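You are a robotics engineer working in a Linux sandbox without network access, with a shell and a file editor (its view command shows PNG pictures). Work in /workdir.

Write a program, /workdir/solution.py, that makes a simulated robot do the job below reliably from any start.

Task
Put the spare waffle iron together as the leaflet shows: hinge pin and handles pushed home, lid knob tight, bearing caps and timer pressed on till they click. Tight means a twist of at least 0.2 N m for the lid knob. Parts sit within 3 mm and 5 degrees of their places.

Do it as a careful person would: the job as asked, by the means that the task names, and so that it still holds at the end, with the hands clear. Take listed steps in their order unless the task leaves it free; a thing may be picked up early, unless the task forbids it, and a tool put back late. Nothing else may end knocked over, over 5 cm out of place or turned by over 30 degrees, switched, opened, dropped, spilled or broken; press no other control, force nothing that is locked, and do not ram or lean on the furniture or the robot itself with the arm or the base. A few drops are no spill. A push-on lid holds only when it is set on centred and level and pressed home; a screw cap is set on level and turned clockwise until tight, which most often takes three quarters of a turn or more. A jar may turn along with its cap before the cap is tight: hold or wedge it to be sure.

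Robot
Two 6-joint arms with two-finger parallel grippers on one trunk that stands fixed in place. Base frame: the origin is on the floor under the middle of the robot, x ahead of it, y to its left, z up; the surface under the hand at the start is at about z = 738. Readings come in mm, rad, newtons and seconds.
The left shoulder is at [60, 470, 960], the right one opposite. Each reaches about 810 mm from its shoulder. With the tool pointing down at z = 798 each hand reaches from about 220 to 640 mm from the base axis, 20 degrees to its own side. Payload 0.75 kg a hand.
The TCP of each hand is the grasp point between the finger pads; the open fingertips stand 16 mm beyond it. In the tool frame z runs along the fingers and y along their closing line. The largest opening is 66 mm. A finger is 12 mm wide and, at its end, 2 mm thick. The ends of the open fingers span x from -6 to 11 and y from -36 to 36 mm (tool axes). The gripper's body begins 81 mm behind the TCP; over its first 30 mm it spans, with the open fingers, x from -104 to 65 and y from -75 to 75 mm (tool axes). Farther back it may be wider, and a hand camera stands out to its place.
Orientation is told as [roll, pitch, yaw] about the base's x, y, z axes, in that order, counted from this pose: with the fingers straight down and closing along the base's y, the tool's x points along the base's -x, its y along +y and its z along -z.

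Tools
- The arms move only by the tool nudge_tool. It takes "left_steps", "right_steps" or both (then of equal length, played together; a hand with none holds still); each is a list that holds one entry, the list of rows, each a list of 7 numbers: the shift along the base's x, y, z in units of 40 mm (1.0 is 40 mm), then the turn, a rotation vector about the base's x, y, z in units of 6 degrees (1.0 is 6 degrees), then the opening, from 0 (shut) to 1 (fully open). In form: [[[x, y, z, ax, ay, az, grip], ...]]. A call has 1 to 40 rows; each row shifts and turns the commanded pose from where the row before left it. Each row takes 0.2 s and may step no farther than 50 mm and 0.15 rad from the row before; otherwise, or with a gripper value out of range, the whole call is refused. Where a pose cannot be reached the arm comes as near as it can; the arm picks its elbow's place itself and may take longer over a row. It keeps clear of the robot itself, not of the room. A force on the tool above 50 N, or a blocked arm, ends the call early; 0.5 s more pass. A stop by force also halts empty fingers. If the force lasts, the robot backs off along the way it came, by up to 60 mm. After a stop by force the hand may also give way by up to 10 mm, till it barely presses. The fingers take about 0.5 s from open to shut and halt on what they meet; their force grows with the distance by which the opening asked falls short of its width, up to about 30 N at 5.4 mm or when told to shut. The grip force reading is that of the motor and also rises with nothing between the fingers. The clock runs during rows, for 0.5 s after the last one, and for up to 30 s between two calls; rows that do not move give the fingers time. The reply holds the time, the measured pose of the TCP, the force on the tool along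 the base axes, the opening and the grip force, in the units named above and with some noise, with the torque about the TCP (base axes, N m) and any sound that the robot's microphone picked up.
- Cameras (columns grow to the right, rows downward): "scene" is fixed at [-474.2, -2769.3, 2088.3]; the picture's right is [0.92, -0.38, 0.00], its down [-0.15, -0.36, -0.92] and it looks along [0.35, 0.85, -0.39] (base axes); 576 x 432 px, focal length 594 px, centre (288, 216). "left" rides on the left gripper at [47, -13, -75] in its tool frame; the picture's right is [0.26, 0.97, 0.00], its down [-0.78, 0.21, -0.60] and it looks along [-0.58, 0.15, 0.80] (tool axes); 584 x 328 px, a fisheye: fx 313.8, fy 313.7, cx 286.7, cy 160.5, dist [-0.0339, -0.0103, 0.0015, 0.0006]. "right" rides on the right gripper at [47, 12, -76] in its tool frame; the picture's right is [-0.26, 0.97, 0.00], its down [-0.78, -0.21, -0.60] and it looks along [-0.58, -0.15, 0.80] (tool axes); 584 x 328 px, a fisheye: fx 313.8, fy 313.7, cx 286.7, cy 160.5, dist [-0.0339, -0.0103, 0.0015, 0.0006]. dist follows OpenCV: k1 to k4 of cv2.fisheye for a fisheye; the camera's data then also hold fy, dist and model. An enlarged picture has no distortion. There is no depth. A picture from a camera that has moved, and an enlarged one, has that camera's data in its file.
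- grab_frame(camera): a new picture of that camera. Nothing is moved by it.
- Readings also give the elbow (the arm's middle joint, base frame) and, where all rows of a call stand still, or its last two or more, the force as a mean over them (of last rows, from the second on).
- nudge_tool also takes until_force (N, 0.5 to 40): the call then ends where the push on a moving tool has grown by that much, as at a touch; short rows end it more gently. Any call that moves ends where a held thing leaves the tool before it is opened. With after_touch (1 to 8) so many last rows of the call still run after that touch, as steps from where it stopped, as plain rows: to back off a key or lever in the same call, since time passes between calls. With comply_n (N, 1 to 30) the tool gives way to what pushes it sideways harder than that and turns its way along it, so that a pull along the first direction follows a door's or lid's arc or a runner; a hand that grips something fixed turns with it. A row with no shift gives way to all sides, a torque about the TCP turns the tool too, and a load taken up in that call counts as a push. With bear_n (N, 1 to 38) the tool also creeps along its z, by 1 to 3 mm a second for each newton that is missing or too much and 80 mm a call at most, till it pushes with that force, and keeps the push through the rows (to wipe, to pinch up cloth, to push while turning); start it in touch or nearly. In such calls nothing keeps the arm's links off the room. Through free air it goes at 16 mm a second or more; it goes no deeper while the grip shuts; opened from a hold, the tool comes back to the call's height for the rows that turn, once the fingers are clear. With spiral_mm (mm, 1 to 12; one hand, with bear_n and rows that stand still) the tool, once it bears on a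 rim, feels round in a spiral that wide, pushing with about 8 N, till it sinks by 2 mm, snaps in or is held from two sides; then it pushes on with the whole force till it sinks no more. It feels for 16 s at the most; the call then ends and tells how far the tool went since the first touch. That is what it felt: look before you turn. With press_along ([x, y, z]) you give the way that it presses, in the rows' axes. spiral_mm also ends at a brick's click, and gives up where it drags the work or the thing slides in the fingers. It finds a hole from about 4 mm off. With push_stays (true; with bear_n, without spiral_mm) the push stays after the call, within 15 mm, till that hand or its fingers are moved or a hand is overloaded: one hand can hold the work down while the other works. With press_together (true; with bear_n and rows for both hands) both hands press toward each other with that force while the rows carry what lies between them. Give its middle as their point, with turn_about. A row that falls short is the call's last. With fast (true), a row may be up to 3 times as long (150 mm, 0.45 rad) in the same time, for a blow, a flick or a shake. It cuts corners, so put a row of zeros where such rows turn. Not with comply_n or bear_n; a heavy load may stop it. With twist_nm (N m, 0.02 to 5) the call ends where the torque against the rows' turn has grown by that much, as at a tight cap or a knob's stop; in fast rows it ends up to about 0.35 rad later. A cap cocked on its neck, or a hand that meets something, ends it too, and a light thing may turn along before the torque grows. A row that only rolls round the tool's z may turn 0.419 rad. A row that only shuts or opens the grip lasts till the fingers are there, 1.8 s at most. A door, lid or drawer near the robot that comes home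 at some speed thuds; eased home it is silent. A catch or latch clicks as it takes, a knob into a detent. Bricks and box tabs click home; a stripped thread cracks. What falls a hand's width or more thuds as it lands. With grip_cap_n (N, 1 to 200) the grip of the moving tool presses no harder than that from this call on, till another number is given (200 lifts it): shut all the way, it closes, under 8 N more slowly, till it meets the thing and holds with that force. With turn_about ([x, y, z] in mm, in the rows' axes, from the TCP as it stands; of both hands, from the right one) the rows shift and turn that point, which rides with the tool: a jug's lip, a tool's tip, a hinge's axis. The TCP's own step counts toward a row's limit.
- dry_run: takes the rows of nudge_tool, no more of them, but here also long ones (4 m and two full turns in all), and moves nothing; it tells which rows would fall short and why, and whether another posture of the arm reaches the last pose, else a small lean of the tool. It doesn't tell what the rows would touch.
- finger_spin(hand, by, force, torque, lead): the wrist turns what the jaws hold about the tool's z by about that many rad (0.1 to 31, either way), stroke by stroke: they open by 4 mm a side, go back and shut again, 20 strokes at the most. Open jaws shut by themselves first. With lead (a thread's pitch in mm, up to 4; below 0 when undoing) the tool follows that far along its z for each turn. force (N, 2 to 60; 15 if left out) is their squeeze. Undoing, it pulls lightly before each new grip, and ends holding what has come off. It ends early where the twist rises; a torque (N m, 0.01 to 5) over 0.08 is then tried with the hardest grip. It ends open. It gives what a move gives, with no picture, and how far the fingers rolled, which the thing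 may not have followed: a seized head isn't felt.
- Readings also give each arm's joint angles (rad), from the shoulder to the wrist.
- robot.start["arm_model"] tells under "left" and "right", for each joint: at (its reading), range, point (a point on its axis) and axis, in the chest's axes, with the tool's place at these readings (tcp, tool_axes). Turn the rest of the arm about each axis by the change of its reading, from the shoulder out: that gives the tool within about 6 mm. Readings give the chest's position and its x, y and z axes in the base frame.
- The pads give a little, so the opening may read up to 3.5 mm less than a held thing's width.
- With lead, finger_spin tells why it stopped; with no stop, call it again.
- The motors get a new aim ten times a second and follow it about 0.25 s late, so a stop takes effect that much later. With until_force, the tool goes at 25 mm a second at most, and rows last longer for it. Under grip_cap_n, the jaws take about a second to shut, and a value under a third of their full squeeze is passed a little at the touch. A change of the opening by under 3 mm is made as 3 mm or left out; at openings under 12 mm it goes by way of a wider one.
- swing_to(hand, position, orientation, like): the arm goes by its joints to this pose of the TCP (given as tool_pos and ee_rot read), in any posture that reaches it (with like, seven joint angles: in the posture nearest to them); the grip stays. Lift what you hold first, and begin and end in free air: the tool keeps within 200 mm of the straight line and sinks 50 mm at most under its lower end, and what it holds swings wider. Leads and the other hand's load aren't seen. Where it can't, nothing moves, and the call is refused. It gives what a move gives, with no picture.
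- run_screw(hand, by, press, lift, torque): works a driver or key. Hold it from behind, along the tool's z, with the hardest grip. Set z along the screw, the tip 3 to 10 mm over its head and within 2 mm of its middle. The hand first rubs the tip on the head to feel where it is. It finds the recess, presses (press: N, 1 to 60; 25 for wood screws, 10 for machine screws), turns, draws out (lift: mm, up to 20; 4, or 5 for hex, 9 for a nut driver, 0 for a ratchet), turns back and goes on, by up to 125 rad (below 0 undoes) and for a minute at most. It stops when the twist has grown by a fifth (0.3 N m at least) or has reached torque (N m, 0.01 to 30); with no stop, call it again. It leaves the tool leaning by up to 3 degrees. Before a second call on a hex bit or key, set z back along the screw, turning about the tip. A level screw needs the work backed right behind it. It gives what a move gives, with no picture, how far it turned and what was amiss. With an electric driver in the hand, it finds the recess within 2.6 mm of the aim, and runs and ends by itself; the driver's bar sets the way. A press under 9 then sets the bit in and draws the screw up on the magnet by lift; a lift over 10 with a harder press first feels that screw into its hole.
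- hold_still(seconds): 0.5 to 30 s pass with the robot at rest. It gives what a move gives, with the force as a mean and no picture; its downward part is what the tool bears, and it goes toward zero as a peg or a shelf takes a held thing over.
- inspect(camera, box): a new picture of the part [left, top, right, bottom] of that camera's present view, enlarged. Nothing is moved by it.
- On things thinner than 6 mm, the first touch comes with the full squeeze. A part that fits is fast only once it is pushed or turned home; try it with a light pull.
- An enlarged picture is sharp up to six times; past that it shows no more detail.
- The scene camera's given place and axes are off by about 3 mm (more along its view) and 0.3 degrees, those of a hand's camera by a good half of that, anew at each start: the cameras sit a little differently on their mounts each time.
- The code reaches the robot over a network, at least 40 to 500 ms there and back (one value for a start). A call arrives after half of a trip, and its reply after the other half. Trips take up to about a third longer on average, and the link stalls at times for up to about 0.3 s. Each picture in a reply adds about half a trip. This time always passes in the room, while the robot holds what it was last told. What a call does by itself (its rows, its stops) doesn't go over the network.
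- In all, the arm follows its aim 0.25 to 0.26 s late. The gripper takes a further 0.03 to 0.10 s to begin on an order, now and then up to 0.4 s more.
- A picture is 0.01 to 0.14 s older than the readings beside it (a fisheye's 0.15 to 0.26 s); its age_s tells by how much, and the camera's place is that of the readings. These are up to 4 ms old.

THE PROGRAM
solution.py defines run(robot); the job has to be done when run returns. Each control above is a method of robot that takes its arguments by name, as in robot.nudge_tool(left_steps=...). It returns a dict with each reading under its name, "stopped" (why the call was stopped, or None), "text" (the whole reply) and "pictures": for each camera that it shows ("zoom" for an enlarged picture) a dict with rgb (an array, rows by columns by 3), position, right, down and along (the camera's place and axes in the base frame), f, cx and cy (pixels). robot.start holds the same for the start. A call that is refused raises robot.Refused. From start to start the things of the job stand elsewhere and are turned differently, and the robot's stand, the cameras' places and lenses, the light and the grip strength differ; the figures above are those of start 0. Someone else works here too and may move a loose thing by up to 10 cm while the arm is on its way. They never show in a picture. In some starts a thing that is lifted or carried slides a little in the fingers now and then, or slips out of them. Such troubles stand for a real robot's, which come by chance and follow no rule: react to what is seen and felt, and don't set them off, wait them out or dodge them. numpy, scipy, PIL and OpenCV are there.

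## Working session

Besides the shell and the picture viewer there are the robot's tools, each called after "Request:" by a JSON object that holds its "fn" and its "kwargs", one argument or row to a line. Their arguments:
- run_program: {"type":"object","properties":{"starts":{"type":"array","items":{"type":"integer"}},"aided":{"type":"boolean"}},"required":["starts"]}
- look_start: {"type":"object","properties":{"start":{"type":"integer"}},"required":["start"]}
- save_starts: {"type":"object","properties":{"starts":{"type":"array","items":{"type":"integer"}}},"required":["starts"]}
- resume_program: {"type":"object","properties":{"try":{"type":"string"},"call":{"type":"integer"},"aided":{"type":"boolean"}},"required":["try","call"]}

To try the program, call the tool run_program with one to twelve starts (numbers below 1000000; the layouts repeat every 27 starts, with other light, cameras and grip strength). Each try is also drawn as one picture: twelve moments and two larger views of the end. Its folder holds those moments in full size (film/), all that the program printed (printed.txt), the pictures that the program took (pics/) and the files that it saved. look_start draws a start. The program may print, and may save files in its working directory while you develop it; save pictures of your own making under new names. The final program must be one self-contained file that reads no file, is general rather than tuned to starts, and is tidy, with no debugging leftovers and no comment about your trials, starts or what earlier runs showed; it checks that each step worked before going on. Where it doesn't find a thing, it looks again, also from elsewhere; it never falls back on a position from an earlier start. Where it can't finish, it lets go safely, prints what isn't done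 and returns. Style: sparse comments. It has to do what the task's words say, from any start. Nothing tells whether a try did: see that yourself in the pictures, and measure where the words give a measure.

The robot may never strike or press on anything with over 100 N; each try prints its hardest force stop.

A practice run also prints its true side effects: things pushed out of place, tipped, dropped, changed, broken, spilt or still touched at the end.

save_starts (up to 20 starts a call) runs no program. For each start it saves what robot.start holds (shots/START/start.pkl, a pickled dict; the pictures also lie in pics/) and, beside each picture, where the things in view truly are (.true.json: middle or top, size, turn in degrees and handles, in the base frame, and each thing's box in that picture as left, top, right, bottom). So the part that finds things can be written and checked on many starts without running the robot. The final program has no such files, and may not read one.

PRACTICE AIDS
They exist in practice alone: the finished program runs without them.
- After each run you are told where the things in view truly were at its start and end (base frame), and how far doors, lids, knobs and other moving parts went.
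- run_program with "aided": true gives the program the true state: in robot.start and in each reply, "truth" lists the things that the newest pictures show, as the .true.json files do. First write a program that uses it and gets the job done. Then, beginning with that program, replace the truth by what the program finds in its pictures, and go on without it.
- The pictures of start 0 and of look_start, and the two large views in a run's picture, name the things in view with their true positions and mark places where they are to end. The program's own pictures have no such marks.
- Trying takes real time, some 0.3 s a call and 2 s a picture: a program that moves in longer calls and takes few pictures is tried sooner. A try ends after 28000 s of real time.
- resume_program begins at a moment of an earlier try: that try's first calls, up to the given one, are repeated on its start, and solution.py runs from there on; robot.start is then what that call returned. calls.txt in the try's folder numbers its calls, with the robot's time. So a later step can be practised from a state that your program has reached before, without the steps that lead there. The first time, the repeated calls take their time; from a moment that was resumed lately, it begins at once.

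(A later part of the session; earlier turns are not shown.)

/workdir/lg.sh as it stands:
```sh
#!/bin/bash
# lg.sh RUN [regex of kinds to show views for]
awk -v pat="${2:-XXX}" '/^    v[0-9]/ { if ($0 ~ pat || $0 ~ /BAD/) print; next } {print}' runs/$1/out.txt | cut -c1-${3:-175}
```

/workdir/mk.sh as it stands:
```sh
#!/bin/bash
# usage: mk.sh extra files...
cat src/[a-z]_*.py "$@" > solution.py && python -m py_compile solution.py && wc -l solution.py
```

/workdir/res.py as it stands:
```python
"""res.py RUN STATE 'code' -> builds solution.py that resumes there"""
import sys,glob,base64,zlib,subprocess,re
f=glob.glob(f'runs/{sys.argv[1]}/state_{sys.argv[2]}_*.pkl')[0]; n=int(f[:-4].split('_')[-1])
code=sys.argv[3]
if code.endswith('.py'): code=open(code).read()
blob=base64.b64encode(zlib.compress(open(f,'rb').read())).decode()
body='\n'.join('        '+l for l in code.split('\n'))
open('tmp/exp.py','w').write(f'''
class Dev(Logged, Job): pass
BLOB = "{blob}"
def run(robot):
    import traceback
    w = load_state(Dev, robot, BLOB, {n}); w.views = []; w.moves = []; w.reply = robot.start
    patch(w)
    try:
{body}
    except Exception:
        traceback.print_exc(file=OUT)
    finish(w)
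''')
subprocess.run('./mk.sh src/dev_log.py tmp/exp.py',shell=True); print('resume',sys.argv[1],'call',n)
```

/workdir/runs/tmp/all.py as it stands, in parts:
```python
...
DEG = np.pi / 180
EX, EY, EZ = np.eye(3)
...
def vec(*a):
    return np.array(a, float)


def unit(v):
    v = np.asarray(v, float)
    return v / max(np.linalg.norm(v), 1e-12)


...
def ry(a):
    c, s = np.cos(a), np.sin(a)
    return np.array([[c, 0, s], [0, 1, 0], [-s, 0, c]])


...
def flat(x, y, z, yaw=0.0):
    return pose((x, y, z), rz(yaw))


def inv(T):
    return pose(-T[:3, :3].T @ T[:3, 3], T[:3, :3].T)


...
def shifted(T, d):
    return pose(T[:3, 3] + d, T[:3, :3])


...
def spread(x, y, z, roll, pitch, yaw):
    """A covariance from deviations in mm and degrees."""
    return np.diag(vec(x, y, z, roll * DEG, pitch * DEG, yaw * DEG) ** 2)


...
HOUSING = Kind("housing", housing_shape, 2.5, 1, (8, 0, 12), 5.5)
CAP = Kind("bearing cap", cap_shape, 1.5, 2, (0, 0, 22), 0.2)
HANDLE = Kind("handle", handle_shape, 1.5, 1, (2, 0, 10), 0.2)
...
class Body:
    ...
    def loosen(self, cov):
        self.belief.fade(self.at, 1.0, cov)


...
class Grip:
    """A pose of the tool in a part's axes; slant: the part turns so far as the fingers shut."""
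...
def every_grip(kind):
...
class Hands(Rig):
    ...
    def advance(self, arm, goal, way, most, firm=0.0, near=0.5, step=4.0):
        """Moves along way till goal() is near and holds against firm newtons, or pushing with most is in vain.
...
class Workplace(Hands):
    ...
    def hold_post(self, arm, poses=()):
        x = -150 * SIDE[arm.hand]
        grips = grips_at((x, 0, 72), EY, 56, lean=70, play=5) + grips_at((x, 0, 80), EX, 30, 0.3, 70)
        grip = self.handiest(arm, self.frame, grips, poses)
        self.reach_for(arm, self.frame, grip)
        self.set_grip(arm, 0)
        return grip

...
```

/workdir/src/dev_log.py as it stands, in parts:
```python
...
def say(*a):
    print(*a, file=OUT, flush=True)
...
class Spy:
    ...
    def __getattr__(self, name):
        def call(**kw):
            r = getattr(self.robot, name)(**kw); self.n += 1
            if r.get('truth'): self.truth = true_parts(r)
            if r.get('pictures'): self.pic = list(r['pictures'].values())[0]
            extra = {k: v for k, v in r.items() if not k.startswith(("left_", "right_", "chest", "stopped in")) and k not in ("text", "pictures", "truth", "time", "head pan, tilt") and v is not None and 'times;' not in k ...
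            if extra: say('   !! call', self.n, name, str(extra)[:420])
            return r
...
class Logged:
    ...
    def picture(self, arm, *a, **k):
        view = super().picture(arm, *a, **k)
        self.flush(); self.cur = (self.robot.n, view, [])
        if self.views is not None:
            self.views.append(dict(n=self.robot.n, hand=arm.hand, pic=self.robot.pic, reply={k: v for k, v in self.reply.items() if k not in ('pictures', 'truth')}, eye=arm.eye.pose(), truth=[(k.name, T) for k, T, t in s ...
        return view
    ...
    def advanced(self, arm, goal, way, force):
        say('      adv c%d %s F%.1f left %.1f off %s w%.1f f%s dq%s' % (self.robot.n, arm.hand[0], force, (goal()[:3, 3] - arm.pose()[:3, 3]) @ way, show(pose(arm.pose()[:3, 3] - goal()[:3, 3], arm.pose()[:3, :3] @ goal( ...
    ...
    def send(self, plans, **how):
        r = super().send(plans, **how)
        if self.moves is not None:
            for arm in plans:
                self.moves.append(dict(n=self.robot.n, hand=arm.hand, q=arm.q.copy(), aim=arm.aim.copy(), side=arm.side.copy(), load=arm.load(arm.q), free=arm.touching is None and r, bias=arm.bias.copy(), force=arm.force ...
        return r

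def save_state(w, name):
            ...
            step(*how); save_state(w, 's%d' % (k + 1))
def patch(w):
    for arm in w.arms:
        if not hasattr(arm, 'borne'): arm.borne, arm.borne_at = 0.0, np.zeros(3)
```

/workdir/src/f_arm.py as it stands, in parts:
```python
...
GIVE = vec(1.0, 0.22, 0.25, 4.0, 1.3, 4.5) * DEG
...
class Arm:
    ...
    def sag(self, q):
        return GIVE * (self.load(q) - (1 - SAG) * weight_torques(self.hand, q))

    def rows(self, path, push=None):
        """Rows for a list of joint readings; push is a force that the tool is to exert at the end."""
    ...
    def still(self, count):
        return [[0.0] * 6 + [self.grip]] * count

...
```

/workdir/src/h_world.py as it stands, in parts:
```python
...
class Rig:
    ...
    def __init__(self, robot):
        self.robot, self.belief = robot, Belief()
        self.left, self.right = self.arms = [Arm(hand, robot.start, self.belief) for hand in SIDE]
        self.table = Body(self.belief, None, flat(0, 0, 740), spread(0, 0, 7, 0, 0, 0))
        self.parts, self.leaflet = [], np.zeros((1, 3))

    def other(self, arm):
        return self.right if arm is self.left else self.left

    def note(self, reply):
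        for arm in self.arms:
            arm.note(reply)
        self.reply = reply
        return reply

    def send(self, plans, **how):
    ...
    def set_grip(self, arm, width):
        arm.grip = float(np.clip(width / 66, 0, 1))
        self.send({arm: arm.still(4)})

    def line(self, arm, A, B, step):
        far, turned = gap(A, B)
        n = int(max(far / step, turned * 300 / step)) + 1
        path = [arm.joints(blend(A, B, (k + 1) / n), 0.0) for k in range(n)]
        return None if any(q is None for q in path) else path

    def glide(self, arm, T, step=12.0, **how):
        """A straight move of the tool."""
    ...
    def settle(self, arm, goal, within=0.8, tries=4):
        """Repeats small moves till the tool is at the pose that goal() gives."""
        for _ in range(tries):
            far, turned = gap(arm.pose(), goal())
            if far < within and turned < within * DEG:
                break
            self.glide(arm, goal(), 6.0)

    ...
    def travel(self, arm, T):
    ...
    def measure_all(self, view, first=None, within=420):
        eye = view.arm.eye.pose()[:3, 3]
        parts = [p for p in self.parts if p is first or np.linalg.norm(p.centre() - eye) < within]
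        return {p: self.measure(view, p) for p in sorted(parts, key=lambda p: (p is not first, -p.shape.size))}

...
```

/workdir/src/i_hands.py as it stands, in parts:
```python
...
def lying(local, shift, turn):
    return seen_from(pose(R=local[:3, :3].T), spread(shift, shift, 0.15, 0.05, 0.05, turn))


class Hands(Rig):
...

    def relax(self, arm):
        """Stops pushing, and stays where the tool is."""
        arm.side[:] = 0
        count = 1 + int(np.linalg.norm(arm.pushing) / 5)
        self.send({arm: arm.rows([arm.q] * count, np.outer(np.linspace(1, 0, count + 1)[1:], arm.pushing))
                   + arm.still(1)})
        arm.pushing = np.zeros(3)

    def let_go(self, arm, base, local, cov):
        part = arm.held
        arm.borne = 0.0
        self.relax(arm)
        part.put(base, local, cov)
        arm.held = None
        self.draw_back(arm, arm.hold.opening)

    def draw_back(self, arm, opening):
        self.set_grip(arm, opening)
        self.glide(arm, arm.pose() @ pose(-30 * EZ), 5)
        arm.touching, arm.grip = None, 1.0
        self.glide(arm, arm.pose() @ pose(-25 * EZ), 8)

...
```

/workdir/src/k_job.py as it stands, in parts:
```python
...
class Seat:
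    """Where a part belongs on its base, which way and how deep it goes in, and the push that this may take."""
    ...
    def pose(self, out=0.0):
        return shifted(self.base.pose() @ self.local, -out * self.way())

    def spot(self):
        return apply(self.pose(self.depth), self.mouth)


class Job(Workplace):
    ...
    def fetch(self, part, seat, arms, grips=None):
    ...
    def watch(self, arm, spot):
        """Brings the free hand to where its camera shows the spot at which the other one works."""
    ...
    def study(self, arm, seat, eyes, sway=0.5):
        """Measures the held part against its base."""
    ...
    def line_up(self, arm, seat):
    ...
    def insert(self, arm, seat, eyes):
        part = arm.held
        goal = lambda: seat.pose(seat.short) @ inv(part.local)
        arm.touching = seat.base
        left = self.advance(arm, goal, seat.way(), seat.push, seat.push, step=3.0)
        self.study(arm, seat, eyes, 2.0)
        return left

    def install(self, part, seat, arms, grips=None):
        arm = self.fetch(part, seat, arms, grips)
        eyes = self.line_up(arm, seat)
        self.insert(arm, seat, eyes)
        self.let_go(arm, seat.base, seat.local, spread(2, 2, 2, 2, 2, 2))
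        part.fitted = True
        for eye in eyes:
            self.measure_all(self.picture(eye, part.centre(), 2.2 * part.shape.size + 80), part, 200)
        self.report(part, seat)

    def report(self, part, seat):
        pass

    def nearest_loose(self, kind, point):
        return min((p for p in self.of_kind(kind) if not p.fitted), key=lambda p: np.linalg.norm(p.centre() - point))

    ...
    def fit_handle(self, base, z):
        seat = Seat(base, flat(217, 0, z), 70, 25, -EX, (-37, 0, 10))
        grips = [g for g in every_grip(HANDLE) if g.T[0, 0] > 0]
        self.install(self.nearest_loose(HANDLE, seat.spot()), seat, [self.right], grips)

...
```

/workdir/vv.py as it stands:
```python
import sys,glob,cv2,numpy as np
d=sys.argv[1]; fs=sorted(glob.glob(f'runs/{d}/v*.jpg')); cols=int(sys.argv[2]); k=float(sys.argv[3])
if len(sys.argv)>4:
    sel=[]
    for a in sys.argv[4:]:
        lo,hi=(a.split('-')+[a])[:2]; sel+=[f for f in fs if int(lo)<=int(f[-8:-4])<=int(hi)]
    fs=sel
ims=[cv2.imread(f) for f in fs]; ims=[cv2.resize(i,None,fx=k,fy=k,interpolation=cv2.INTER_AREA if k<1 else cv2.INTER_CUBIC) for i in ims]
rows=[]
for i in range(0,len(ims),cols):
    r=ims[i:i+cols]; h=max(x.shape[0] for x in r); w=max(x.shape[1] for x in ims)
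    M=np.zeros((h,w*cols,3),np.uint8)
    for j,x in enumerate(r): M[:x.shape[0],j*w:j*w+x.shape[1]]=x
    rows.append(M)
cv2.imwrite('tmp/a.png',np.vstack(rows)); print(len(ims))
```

```bash
cd /workdir && rm -f tmp/a.png && python vv.py 018_start24 4 1.0 432 433 457 458 521 522 535 536 541 542 501 502
```

```text
12
```

View /workdir/tmp/a.png

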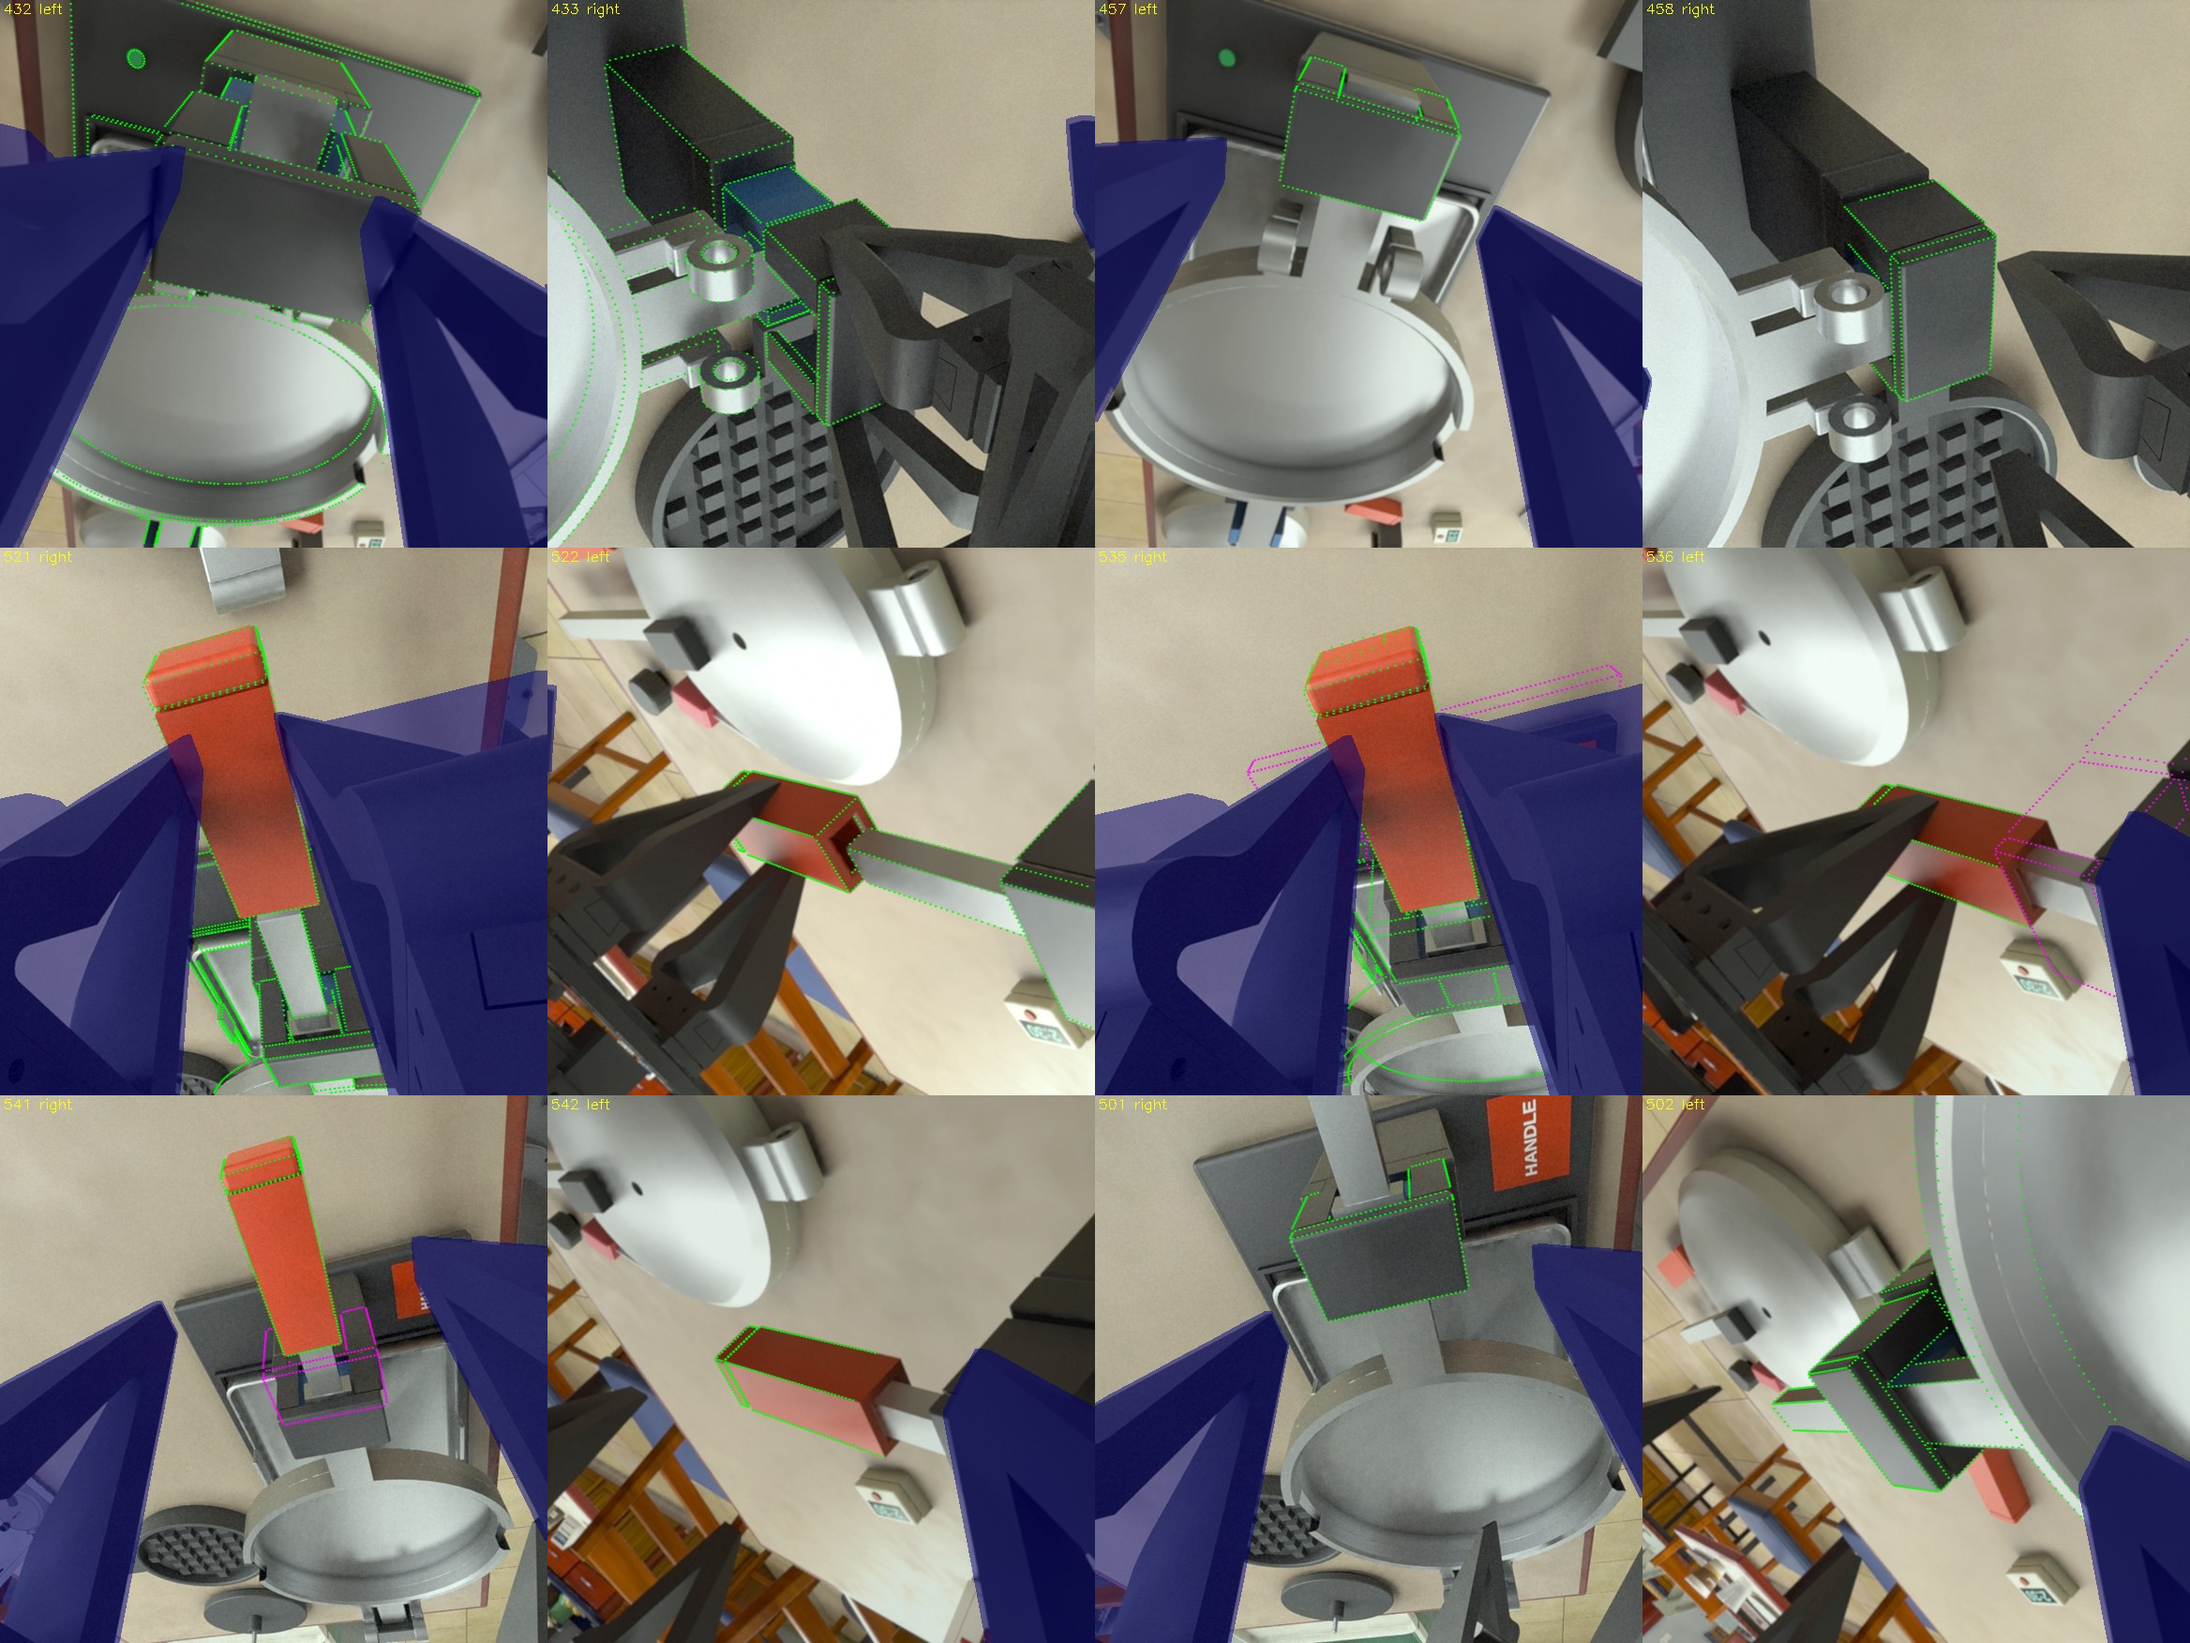

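```bash
cd /workdir && cat > sub.py <<'E'
def sub(f,a,b,n=1):
    f='/workdir/src/'+f if '/' not in f else f
    s=open(f).read(); assert a in s,(f,a); open(f,'w').write(s.replace(a,b) if n==0 else s.replace(a,b,n))
def between(f,a,b,new):
    """replace from the start of a up to (not including) b"""
    f='/workdir/src/'+f if '/' not in f else f
    s=open(f).read(); i=s.index(a); j=s.index(b,i) if b else len(s); open(f,'w').write(s[:i]+new+s[j:])
E
python - <<'E'
from sub import *
sub('h_world.py','''        self.reply = reply
''','''        self.reply = reply
        self.clicks += "snap" in reply.get("heard", "") or "click" in reply.get("heard", "")
''')
sub('h_world.py','self.parts, self.leaflet = [], np.zeros((1, 3))','self.parts, self.leaflet, self.clicks = [], np.zeros((1, 3)), 0')
sub('dev_log.py','def patch(w):\n','def patch(w):\n    w.clicks = getattr(w, "clicks", 0)\n')
sub('k_job.py','''    def install(self''','''    def push_braced(self, arm, seat):
        """Pushes the held part in sideways while the other hand holds the frame against it."""
        part, brace, way = arm.held, self.other(arm), seat.way()
        grip = self.hold_post(brace)
        self.frame.loosen(lying(self.frame.local, 1.5, 0.7))
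        self.study(arm, seat, [arm])
        goal = lambda: seat.pose() @ inv(part.local)
        self.settle(arm, lambda: shifted(goal(), -(seat.depth + 3) * way))
        arm.touching = seat.base
        anchor, home, clicks = brace.q.copy(), brace.pose()[:3, 3], self.clicks
        drift = lambda: (brace.pose()[:3, 3] - home) * (1, 1, 0)
        left = lambda: (goal()[:3, 3] + drift() - arm.pose()[:3, 3]) @ way
        force, extra = 0.0, np.zeros(3)
        for _ in range(45):
            before = left()
            lead = 2.0 if force > 3 or before > seat.depth - 4 else 5.0
            path = self.line(arm, arm.pose(), shifted(goal(), (lead - before) * way + drift()), 2.0)
            path += [path[-1]] * 2
            wanted = {arm: force * way, brace: -force * way - 10 * EZ + extra}
            free = self.send({a: a.rows(p, np.linspace(a.pushing, wanted[a], len(p) + 1)[1:]) + a.still(1)
                              for a, p in ((arm, path), (brace, [anchor] * len(path)))})
            for a in self.arms:
                a.pushing = wanted[a]
            self.advanced(arm, goal, way, force)
            self.advanced(brace, lambda: pose(home, brace.pose(anchor)[:3, :3]), way, -force)
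            if not free or self.clicks > clicks or force >= seat.push:
                break
            if np.linalg.norm(drift()) > 4:
                extra -= 1.0 * unit(drift())
            if before - left() < 0.35 * lead:
                force = min(seat.push, force + 1.5 + 0.15 * force)
        self.relax(arm, brace)
        self.frame.local = shifted(self.frame.local, drift())
        self.frame.loosen(lying(self.frame.local, 3, 1.5))
        self.draw_back(brace, grip.opening)
        self.measure_all(self.picture(brace), self.frame)
        self.study(arm, seat, [arm], 2)
        self.report(part, seat)

    def install(self''')
sub('k_job.py','''        self.insert(arm, seat, eyes)
''','''        if seat.local_way[2]:
            self.insert(arm, seat, eyes)
        else:
            self.push_braced(arm, seat)
            self.watch(arm, seat.pose()[:3, 3])
''')
between('i_hands.py','    def relax(self, arm):','    def let_go','''    def relax(self, *arms):
        """Stops pushing, and stays where the tool is."""
        count = 1 + int(max(np.linalg.norm(arm.pushing) for arm in arms) / 4)
        fading, plans = np.linspace(1, 0, count + 1)[1:], {}
        for arm in arms:
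            arm.side[:] = 0
            plans[arm] = arm.rows([arm.q] * count, np.outer(fading, arm.pushing)) + arm.still(1)
            arm.pushing = np.zeros(3)
        self.send(plans)

''')
sub('k_job.py','70, 25, -EX','70, 33, -EX')
sub('k_job.py','spread(2, 2, 2, 2, 2, 2))','spread(5, 2, 2, 2, 2, 2))')
sub('k_job.py','''        self.let_go(arm, seat.base, seat.local,''','''        self.let_go(arm, seat.base, inv(seat.base.pose()) @ part.pose(),''')
E
python res.py 018_start24 s6 'run_steps(w, 6, 6)'
```

```text
2300 solution.py
resume 018_start24 call 502
```

Request:
{"fn": "resume_program", "kwargs": {
  "try": "018_start24",
  "call": 502,
  "aided": true
}}

```text
start 24: the program ran to its end; ended at 1028 s after 59 calls; force stops 0; side effects: none; picture: runs/019_start24/film.png
truly, at the start (base frame, mm): waffle iron frame middle [633.0, -211.0, 801.0], turned -84.0 degrees; drip pan middle [691.0, -685.0, 765.0], turned -79.0 degrees; bearing block middle [437.0, -111.0, 769.0], turned -101.0 degrees; bearing block middle [483.0, -187.0, 769.0], turned -83.0 degrees; iron housing middle [367.0, 201.0, 774.0], turned -83.0 degrees; eared waffle grid middle [614.0, 105.0, 762.0], turned -84.0 degrees; bossed waffle grid middle [598.0, 346.0, 778.0], turned -77.0 degrees; iron lid middle [440.0, -622.0, 772.0], turned -85.0 degrees; hinge pin middle [359.0, -319.0, 759.0], turned -109.0 degrees; iron handle middle [478.0, -350.0, 759.0], turned -101.0 degrees; iron handle middle [589.0, -448.0, 759.0], turned -9.0 degrees; bearing cap middle [454.0, -45.0, 767.0], turned -74.0 degrees; bearing cap middle [315.0, -118.0, 767.0], turned -178.0 degrees; lid knob middle [429.0, -172.0, 760.0], turned 180.0 degrees; clip-on timer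 middle [705.0, -468.0, 759.0], turned -68.0 degrees
truly, at the end (base frame, mm): waffle iron frame middle [404.0, -128.0, 801.0], turned -84.0 degrees; drip pan middle [404.0, -127.0, 783.0], turned 96.0 degrees; bearing block middle [388.0, 21.0, 861.0], turned -84.0 degrees; bearing block middle [420.0, -277.0, 861.0], turned -84.0 degrees; iron housing middle [408.0, -170.0, 880.0], turned -84.0 degrees; eared waffle grid middle [614.0, 105.0, 762.0], turned -84.0 degrees; bossed waffle grid middle [598.0, 346.0, 778.0], turned -77.0 degrees; iron lid middle [440.0, -622.0, 772.0], turned -85.0 degrees; hinge pin middle [522.0, -673.0, 759.0], turned -23.0 degrees; iron handle middle [395.0, -717.0, 759.0], turned 97.0 degrees; iron handle middle [428.0, -349.0, 875.0], turned -84.0 degrees; bearing cap middle [388.0, 21.0, 873.0], turned -84.0 degrees; bearing cap middle [419.0, -277.0, 871.0], turned -83.0 degrees; lid knob middle [512.0, -764.0, 760.0], turned 97.0 degrees; clip-on timer middle [705.0, -468.0, 759.0], turned -68.0 degrees
```

```bash
cd /workdir && ./lg.sh 019_start24 "handle"
```

```text
#### step 6 fit_handle c502 t920 cpu1
== take handle right c502 r 537 tilt 0 slant 0
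    v504 r handle        ok  m0.88 n182 s 4.6 d(-0.2 -0.1 -0.2 | 0.0 -0.1 -0.1) err [ 0.14 -0.61 -2.32] 0.0
      adv c509 r F0.0 left 0.5 off (0.3 -1.2 0.5 | -0.2 0.0 0.1) w40.0 f[1. 0. 3.] dq[ 0.1  0.7  1.   0.6 -0.4 -0.1]
    v512 r handle        ok  m0.81 n187 s 3.1 d(0.7 0.5 0.6 | 1.4 -1.2 -0.4) err [ 0.83 -0.49 -1.26] -0.3
   held w22.8 (-0.1 -0.2 -0.2 | 1.3 1.1 0.4)
    v515 r handle        ok  m0.81 n182 s 1.0 d(0.2 -0.0 0.9 | 0.3 -0.4 0.0) err [ 0.28 -0.15  0.4 ] -0.3
    v516 l handle        ok  m0.77 n189 s 9.8 d(0.5 -1.3 -1.1 | -0.3 1.1 -0.1) err [ 0.55 -0.62 -0.1 ] -0.3
    v521 r handle        ok  m0.82 n181 s 0.6 d(0.2 0.0 0.2 | 0.1 -0.4 -0.1) err [ 0.62 -1.   -0.64] 0.1
    v522 l handle        ok  m0.75 n154 s 7.4 d(0.5 -0.1 0.9 | -0.2 0.8 0.0) err [ 0.67 -1.16  0.4 ] 0.2
      adv c529 l F0.0 left -0.2 off (-0.3 -0.5 -0.2 | -0.2 -0.1 -0.3) w65.8 f[-6.  8.  2.] dq[ 0.3  1.  -0.2  0.  -0.4  0.1]
    v531 r handle        ok  m0.83 n182 s 0.9 d(0.1 0.1 -0.1 | 0.2 -0.7 -0.1) err [ 0.33 -1.31  0.98] -0.3
      adv c533 r F0.0 left 70.3 off (8.2 -69.8 -0.1 | 0.2 -0.1 -0.2) w22.8 f[-3. -0.  2.] dq[ 0.3  0.1  0.6  0.3 -0.7 -0. ]
      adv c533 l F-0.0 left -0.0 off (0.1 0.0 -0.1 | 0.3 -0.3 0.0) w56.0 f[-0.  1. 15.] dq[ 0.1  2.1  0.9 -0.5 -0.4 -0.7]
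      adv c534 r F0.0 left 68.2 off (7.1 -67.8 -0.0 | 0.2 0.0 -0.3) w22.8 f[-2. -1. -0.] dq[ 0.4 -0.1  0.7  0.  -0.5 -0.1]
      adv c534 l F-0.0 left -0.0 off (0.1 0.0 -0.2 | 0.3 -0.3 0.0) w55.8 f[ 2. -3. 14.] dq[-0.1  1.9  1.2 -0.3 -0.4 -0.7]
      adv c535 r F0.0 left 67.2 off (6.9 -66.8 -0.0 | 0.2 0.0 -0.3) w22.8 f[-4. -1.  1.] dq[ 0.6  0.2  0.6  0.  -0.6  0.1]
      adv c535 l F-0.0 left -0.0 off (0.0 0.0 -0.2 | 0.1 -0.4 0.0) w55.8 f[ 10. -12.  14.] dq[-0.   1.7  1.2 -0.4 -0.1 -0.6]
      adv c536 r F0.0 left 67.1 off (6.9 -66.7 -0.1 | 0.2 0.0 -0.6) w22.8 f[-8. -2.  3.] dq[ 0.7  0.4  0.5 -0.  -0.7 -0.1]
      adv c536 l F-0.0 left -0.0 off (0.1 0.0 -0.3 | 0.4 -0.4 0.0) w55.8 f[-7.  7. 12.] dq[-0.1  2.1  0.9 -0.2 -0.1 -0.8]
      adv c537 r F1.5 left 66.7 off (7.3 -66.3 -0.2 | 0.4 0.3 -0.4) w22.8 f[-10.  -5.   2.] dq[ 1.3  0.2  0.5  0.8 -1.   0. ]
      adv c537 l F-1.5 left -0.0 off (0.1 0.0 -0.3 | 0.4 -0.4 0.0) w55.8 f[ 4. -4. 13.] dq[ 0.3  1.6  1.2  0.4 -0.5 -0.8]
      adv c538 r F3.2 left 58.2 off (6.7 -57.8 -0.3 | 1.2 0.2 -0.2) w22.8 f[11. -2. -4.] dq[ 1.2 -1.2  0.9  1.1 -0.9  0.2]
      adv c538 l F-3.2 left -0.0 off (-0.0 0.0 -0.2 | -0.0 -0.4 0.1) w55.8 f[ 5. -2. 12.] dq[ 0.9  1.4  0.7  0.8 -0.5 -0.5]
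      adv c539 r F3.2 left 56.6 off (6.6 -56.2 -0.2 | 1.4 0.3 -0.6) w22.8 f[ 9. -5. -7.] dq[ 2.3 -1.4  0.9  0.9 -1.   1. ]
      adv c539 l F-3.2 left -0.1 off (-0.0 0.1 -0.2 | -0.0 -0.4 0.1) w55.8 f[-8. 13. 14.] dq[ 0.9  2.2  0.2  0.8 -0.1 -0.6]
      adv c540 r F3.2 left 56.2 off (6.3 -55.8 -0.2 | 1.4 0.3 -0.9) w22.8 f[ 9. -5. -6.] dq[ 2.5 -1.4  0.8  0.8 -1.   0.9]
      adv c540 l F-3.2 left -0.1 off (-0.0 0.1 -0.3 | -0.0 -0.4 0.1) w55.8 f[-8. 13. 14.] dq[ 0.9  2.2  0.2  0.8 -0.1 -0.6]
      adv c541 r F5.2 left 55.9 off (6.1 -55.5 -0.2 | 1.4 0.3 -1.0) w22.8 f[ 8. -9. -7.] dq[ 3.3 -1.4  0.7  2.2 -1.   1. ]
      adv c541 l F-5.2 left 0.0 off (0.1 -0.0 -0.5 | -0.0 -0.0 0.1) w55.8 f[-1.  8. 18.] dq[ 1.6  2.   0.5  1.3 -1.  -0.3]
      adv c542 r F7.5 left 55.6 off (6.2 -55.3 -0.2 | 2.2 0.4 -1.5) w22.8 f[  8. -14.  -6.] dq[ 4.6 -1.3  0.6  2.8 -0.9  1.3]
      adv c542 l F-7.5 left 0.1 off (0.1 -0.1 -0.5 | -0.3 0.3 -0.0) w55.8 f[-1. 10. 13.] dq[ 2.4  1.5  0.2  1.7 -1.3  0.1]
      adv c543 r F10.1 left 55.1 off (5.8 -54.8 0.1 | 3.4 0.9 -2.6) w22.8 f[  1. -20.  -8.] dq[ 6.2 -1.4  0.4  3.2 -1.2  1.5]
      adv c543 l F-10.1 left 0.1 off (0.1 -0.0 -0.6 | -0.6 0.3 0.0) w55.8 f[ 1. 13. 11.] dq[ 3.4  1.4 -0.1  2.2 -1.6  0.6]
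   !! call 544 nudge_tool {'heard': 'pop'}
      adv c544 r F13.1 left 9.9 off (-1.8 -10.1 1.9 | 6.3 1.0 -1.0) w22.8 f[ 8. -6. -6.] dq[ 2.2 -1.3  0.5  1.8 -0.7 -0.3]
      adv c544 l F-13.1 left 4.5 off (-0.8 -4.6 -0.7 | -1.5 0.7 0.1) w55.8 f[-1. 18. 11.] dq[ 4.2  1.4  0.1  2.4 -1.9  1. ]
      adv c545 r F13.1 left 3.9 off (-0.3 -4.0 1.0 | 5.1 1.5 -2.8) w23.0 f[-11. -27.   1.] dq[ 7.4  0.3  0.   3.1 -1.2  2.5]
      adv c545 l F-13.1 left 3.6 off (-0.8 -3.8 -0.8 | -1.8 0.7 0.3) w55.8 f[9. 4. 4.] dq[ 3.9  0.2  0.1  1.7 -1.1  1. ]
   !! call 546 nudge_tool {'stopped': 'stopped in row 9 (right hand): the arm was blocked; the commanded pose is now the measured one', 'stops so far': 1}
      adv c546 r F13.1 left 4.9 off (0.9 -4.8 0.9 | 7.7 2.3 -3.0) w23.0 f[ 1.  0. -0.] dq[ 0.2 -0.4  0.5  0.4 -0.7 -0.2]
      adv c546 l F-13.1 left 3.8 off (-0.3 -3.8 -1.2 | -1.7 0.7 0.2) w55.8 f[-2.  3. -1.] dq[ 0.2  0.1  0.3  0.2 -0.5 -0.1]
   !! call 547 nudge_tool {'stops so far': 1}
   !! call 548 nudge_tool {'stops so far': 1}
   !! call 549 swing_to {'stops so far': 1}
   !! call 550 nudge_tool {'stops so far': 1}
   !! call 551 nudge_tool {'stops so far': 1}
    v552 l drip pan      BAD m0.39 n 40 s 5.4 d(0.4 0.1 -0.3 | -0.1 0.1 -0.1) err [-0.55 -0.32 -2.5 ] -0.5
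    v552 l bearing cap   BAD m0.38 n208 s18.7 d(0.1 -0.7 -0.0 | 0.2 -1.1 0.1) err [ 0.4  -5.13 -7.43] -0.2
    v553 r handle        ok  m0.76 n200 s11.6 d(2.8 -0.4 -1.3 | -0.1 -9.0 2.2) err [ 0.25 -0.44  0.42] -1.0
    v553 r housing       BAD m0.61 n264 s75.9 d(-0.5 -0.1 3.1 | 0.3 0.4 -0.1) err [ 0.56 -2.76 -0.28] -0.1
   REPORT c553 handle vs seat (2.6 -0.7 0.3 | -1.4 -0.4 -1.0) truth [426.0, -344.0, 874.0] z[863.0, 885.0] yaw -84.0
   !! call 554 nudge_tool {'stops so far': 1}
   !! call 555 nudge_tool {'stops so far': 1}
   !! call 556 nudge_tool {'stops so far': 1}
   !! call 557 swing_to {'stops so far': 1}
   !! call 558 nudge_tool {'stops so far': 1}
   !! call 559 nudge_tool {'stops so far': 1}
    v560 r handle        ok  m0.78 n194 s 4.6 d(5.0 0.6 1.4 | 2.2 -2.6 0.5) err [-0.1  -1.45 -0.03] -0.4
    v561 l handle        ok  m0.71 n229 s16.8 d(-0.8 -0.4 -1.7 | -0.6 2.3 0.1) err [-0.34 -0.72 -1.19] -0.3
   REPORT c561 handle vs seat (7.1 0.2 -0.2 | 0.5 -1.9 -0.3) truth [428.0, -349.0, 875.0] z[865.0, 885.0] yaw -84.0
## saved s7 561
```

```bash
cd /workdir && python - <<'E'
from sub import *
sub('dev_log.py',"bias=arm.bias.copy(), force=arm.force))","bias=arm.bias.copy(), force=arm.force, moment=np.array(self.reply[arm.hand + '_moment']), sag=arm.sag(arm.q), pushing=arm.pushing))")
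sub('dev_log.py',"and k != 'taken'}","and k not in ('taken', 'stops so far')}")
E
cat > tmp/e.py <<'E'
GIVE[3] = 1.5 * DEG
arm, brace = w.right, w.left
seat = Seat(w.housing, flat(220, 0, 11), 67, 33, -EX, (-37, 0, 10))
grips = [g for g in every_grip(HANDLE) if g.T[0, 0] > 0]
part = w.nearest_loose(HANDLE, seat.spot())
w.fetch(part, seat, [arm], grips)
eyes = w.line_up(arm, seat)
arm.touching = seat.base
w.advance(arm, lambda: seat.pose(30) @ inv(part.local), seat.way(), 0.0, step=3.0)
w.frame.loosen(lying(w.frame.local, 3, 1))
w.study(arm, seat, eyes, 2)
w.let_go(arm, seat.base, inv(seat.base.pose()) @ part.pose(), spread(2, 1, 1, 1, 1, 1))
part.fitted = True
w.measure_all(w.picture(arm), part, 300); w.report(part, seat)
post = w.hold_post(brace)
w.frame.loosen(lying(w.frame.local, 2, 1))
w.measure_all(w.picture(arm), part, 300)
w.set_grip(arm, 0)
lean = 40 * DEG
R = Grip(vec(0, 0, 0), EY if grips[0].T[1, 1] > 0 else -EY, ry(lean) @ -EZ, 0, 0).T[:3, :3]
tip = vec(3.4, 0, 16)
T = pose(vec(40, 0, 10) - R @ tip, R)
w.travel(arm, shifted(part.pose() @ T, -15 * seat.way()))
w.measure_all(w.picture(arm), part, 300)
w.settle(arm, lambda: shifted(part.pose() @ T, -5 * seat.way()))
save_state(w, 'tip')
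arm.touching = part
way = seat.way()
goal = lambda: seat.pose() @ T
anchor, home = brace.q.copy(), brace.pose()[:3, 3]
drift = lambda: (brace.pose()[:3, 3] - home) * (1, 1, 0)
left = lambda: (goal()[:3, 3] + drift() - arm.pose()[:3, 3]) @ way
force, extra = 0.0, np.zeros(3)
for _ in range(45):
    before = left(); lead = 3.0
    path = w.line(arm, arm.pose(), shifted(goal(), (lead - before) * way + drift()), 2.0)
    path += [path[-1]] * 1
    wanted = {arm: force * way, brace: -force * way - 10 * EZ + extra}
    free = w.send({a: a.rows(p, np.linspace(a.pushing, wanted[a], len(p) + 1)[1:]) + a.still(2) for a, p in ((arm, path), (brace, [anchor] * len(path)))})
    for a in w.arms: a.pushing = wanted[a]
    w.advanced(arm, goal, way, force)
    w.advanced(brace, lambda: pose(home, brace.pose(anchor)[:3, :3]), way, -force)
    if not free or force >= 30: break
    if np.linalg.norm(drift()) > 4: extra -= 1.0 * unit(drift())
    if before - left() < 0.35 * lead:
        force = min(30, force + 1.5 + 0.1 * force)
        if force > 5:
            w.picture(arm)
            say('      truth', [(k.name, t['centre']) for k, _, t in w.robot.truth if k in (HANDLE, HOUSING, CAP) and t['centre'][2] > 850])
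w.relax(arm, brace)
w.glide(arm, shifted(arm.pose(), -25 * way), 5)
w.frame.loosen(lying(w.frame.local, 4, 2)); part.local = seat.local; part.loosen(spread(8, 1, 1, 1, 1, 1))
w.draw_back(brace, post.opening)
w.measure_all(w.picture(brace), w.frame)
w.set_grip(arm, 66); arm.touching = None
w.glide(arm, shifted(arm.pose(), 40 * EZ), 5)
w.measure_all(w.picture(arm), w.housing, 300); w.report(part, seat)
save_state(w, 's7')
E
python res.py 018_start24 s6 tmp/e.py
```

```text
2358 solution.py
resume 018_start24 call 502
```

Request:
{"fn": "resume_program", "kwargs": {
  "try": "018_start24",
  "call": 502,
  "aided": true
}}

```text
start 24: the program ran to its end; ended at 1071 s after 95 calls; force stops 0; side effects: none; picture: runs/020_start24/film.png
truly, at the start (base frame, mm): waffle iron frame middle [633.0, -211.0, 801.0], turned -84.0 degrees; drip pan middle [691.0, -685.0, 765.0], turned -79.0 degrees; bearing block middle [437.0, -111.0, 769.0], turned -101.0 degrees; bearing block middle [483.0, -187.0, 769.0], turned -83.0 degrees; iron housing middle [367.0, 201.0, 774.0], turned -83.0 degrees; eared waffle grid middle [614.0, 105.0, 762.0], turned -84.0 degrees; bossed waffle grid middle [598.0, 346.0, 778.0], turned -77.0 degrees; iron lid middle [440.0, -622.0, 772.0], turned -85.0 degrees; hinge pin middle [359.0, -319.0, 759.0], turned -109.0 degrees; iron handle middle [478.0, -350.0, 759.0], turned -101.0 degrees; iron handle middle [589.0, -448.0, 759.0], turned -9.0 degrees; bearing cap middle [454.0, -45.0, 767.0], turned -74.0 degrees; bearing cap middle [315.0, -118.0, 767.0], turned -178.0 degrees; lid knob middle [429.0, -172.0, 760.0], turned 180.0 degrees; clip-on timer middle [705.0, -468.0, 759.0], turned -68.0 degrees
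truly, at the end (base frame, mm): waffle iron frame middle [405.0, -126.0, 801.0], turned -84.0 degrees; drip pan middle [405.0, -125.0, 783.0], turned 95.0 degrees; bearing block middle [390.0, 29.0, 866.0], turned -85.0 degrees; bearing block middle [419.0, -275.0, 861.0], turned -84.0 degrees; iron housing middle [408.0, -160.0, 883.0], turned -85.0 degrees; eared waffle grid middle [614.0, 105.0, 762.0], turned -84.0 degrees; bossed waffle grid middle [598.0, 346.0, 778.0], turned -77.0 degrees; iron lid middle [440.0, -622.0, 772.0], turned -85.0 degrees; hinge pin middle [522.0, -673.0, 759.0], turned -23.0 degrees; iron handle middle [395.0, -717.0, 759.0], turned 97.0 degrees; iron handle middle [426.0, -339.0, 873.0], turned -85.0 degrees; bearing cap middle [389.0, 35.0, 884.0], turned -85.0 degrees; bearing cap middle [419.0, -275.0, 871.0], turned -83.0 degrees; lid knob middle [512.0, -764.0, 760.0], turned 97.0 degrees; clip-on timer middle [705.0, -468.0, 759.0], turned -68.0 degrees
```

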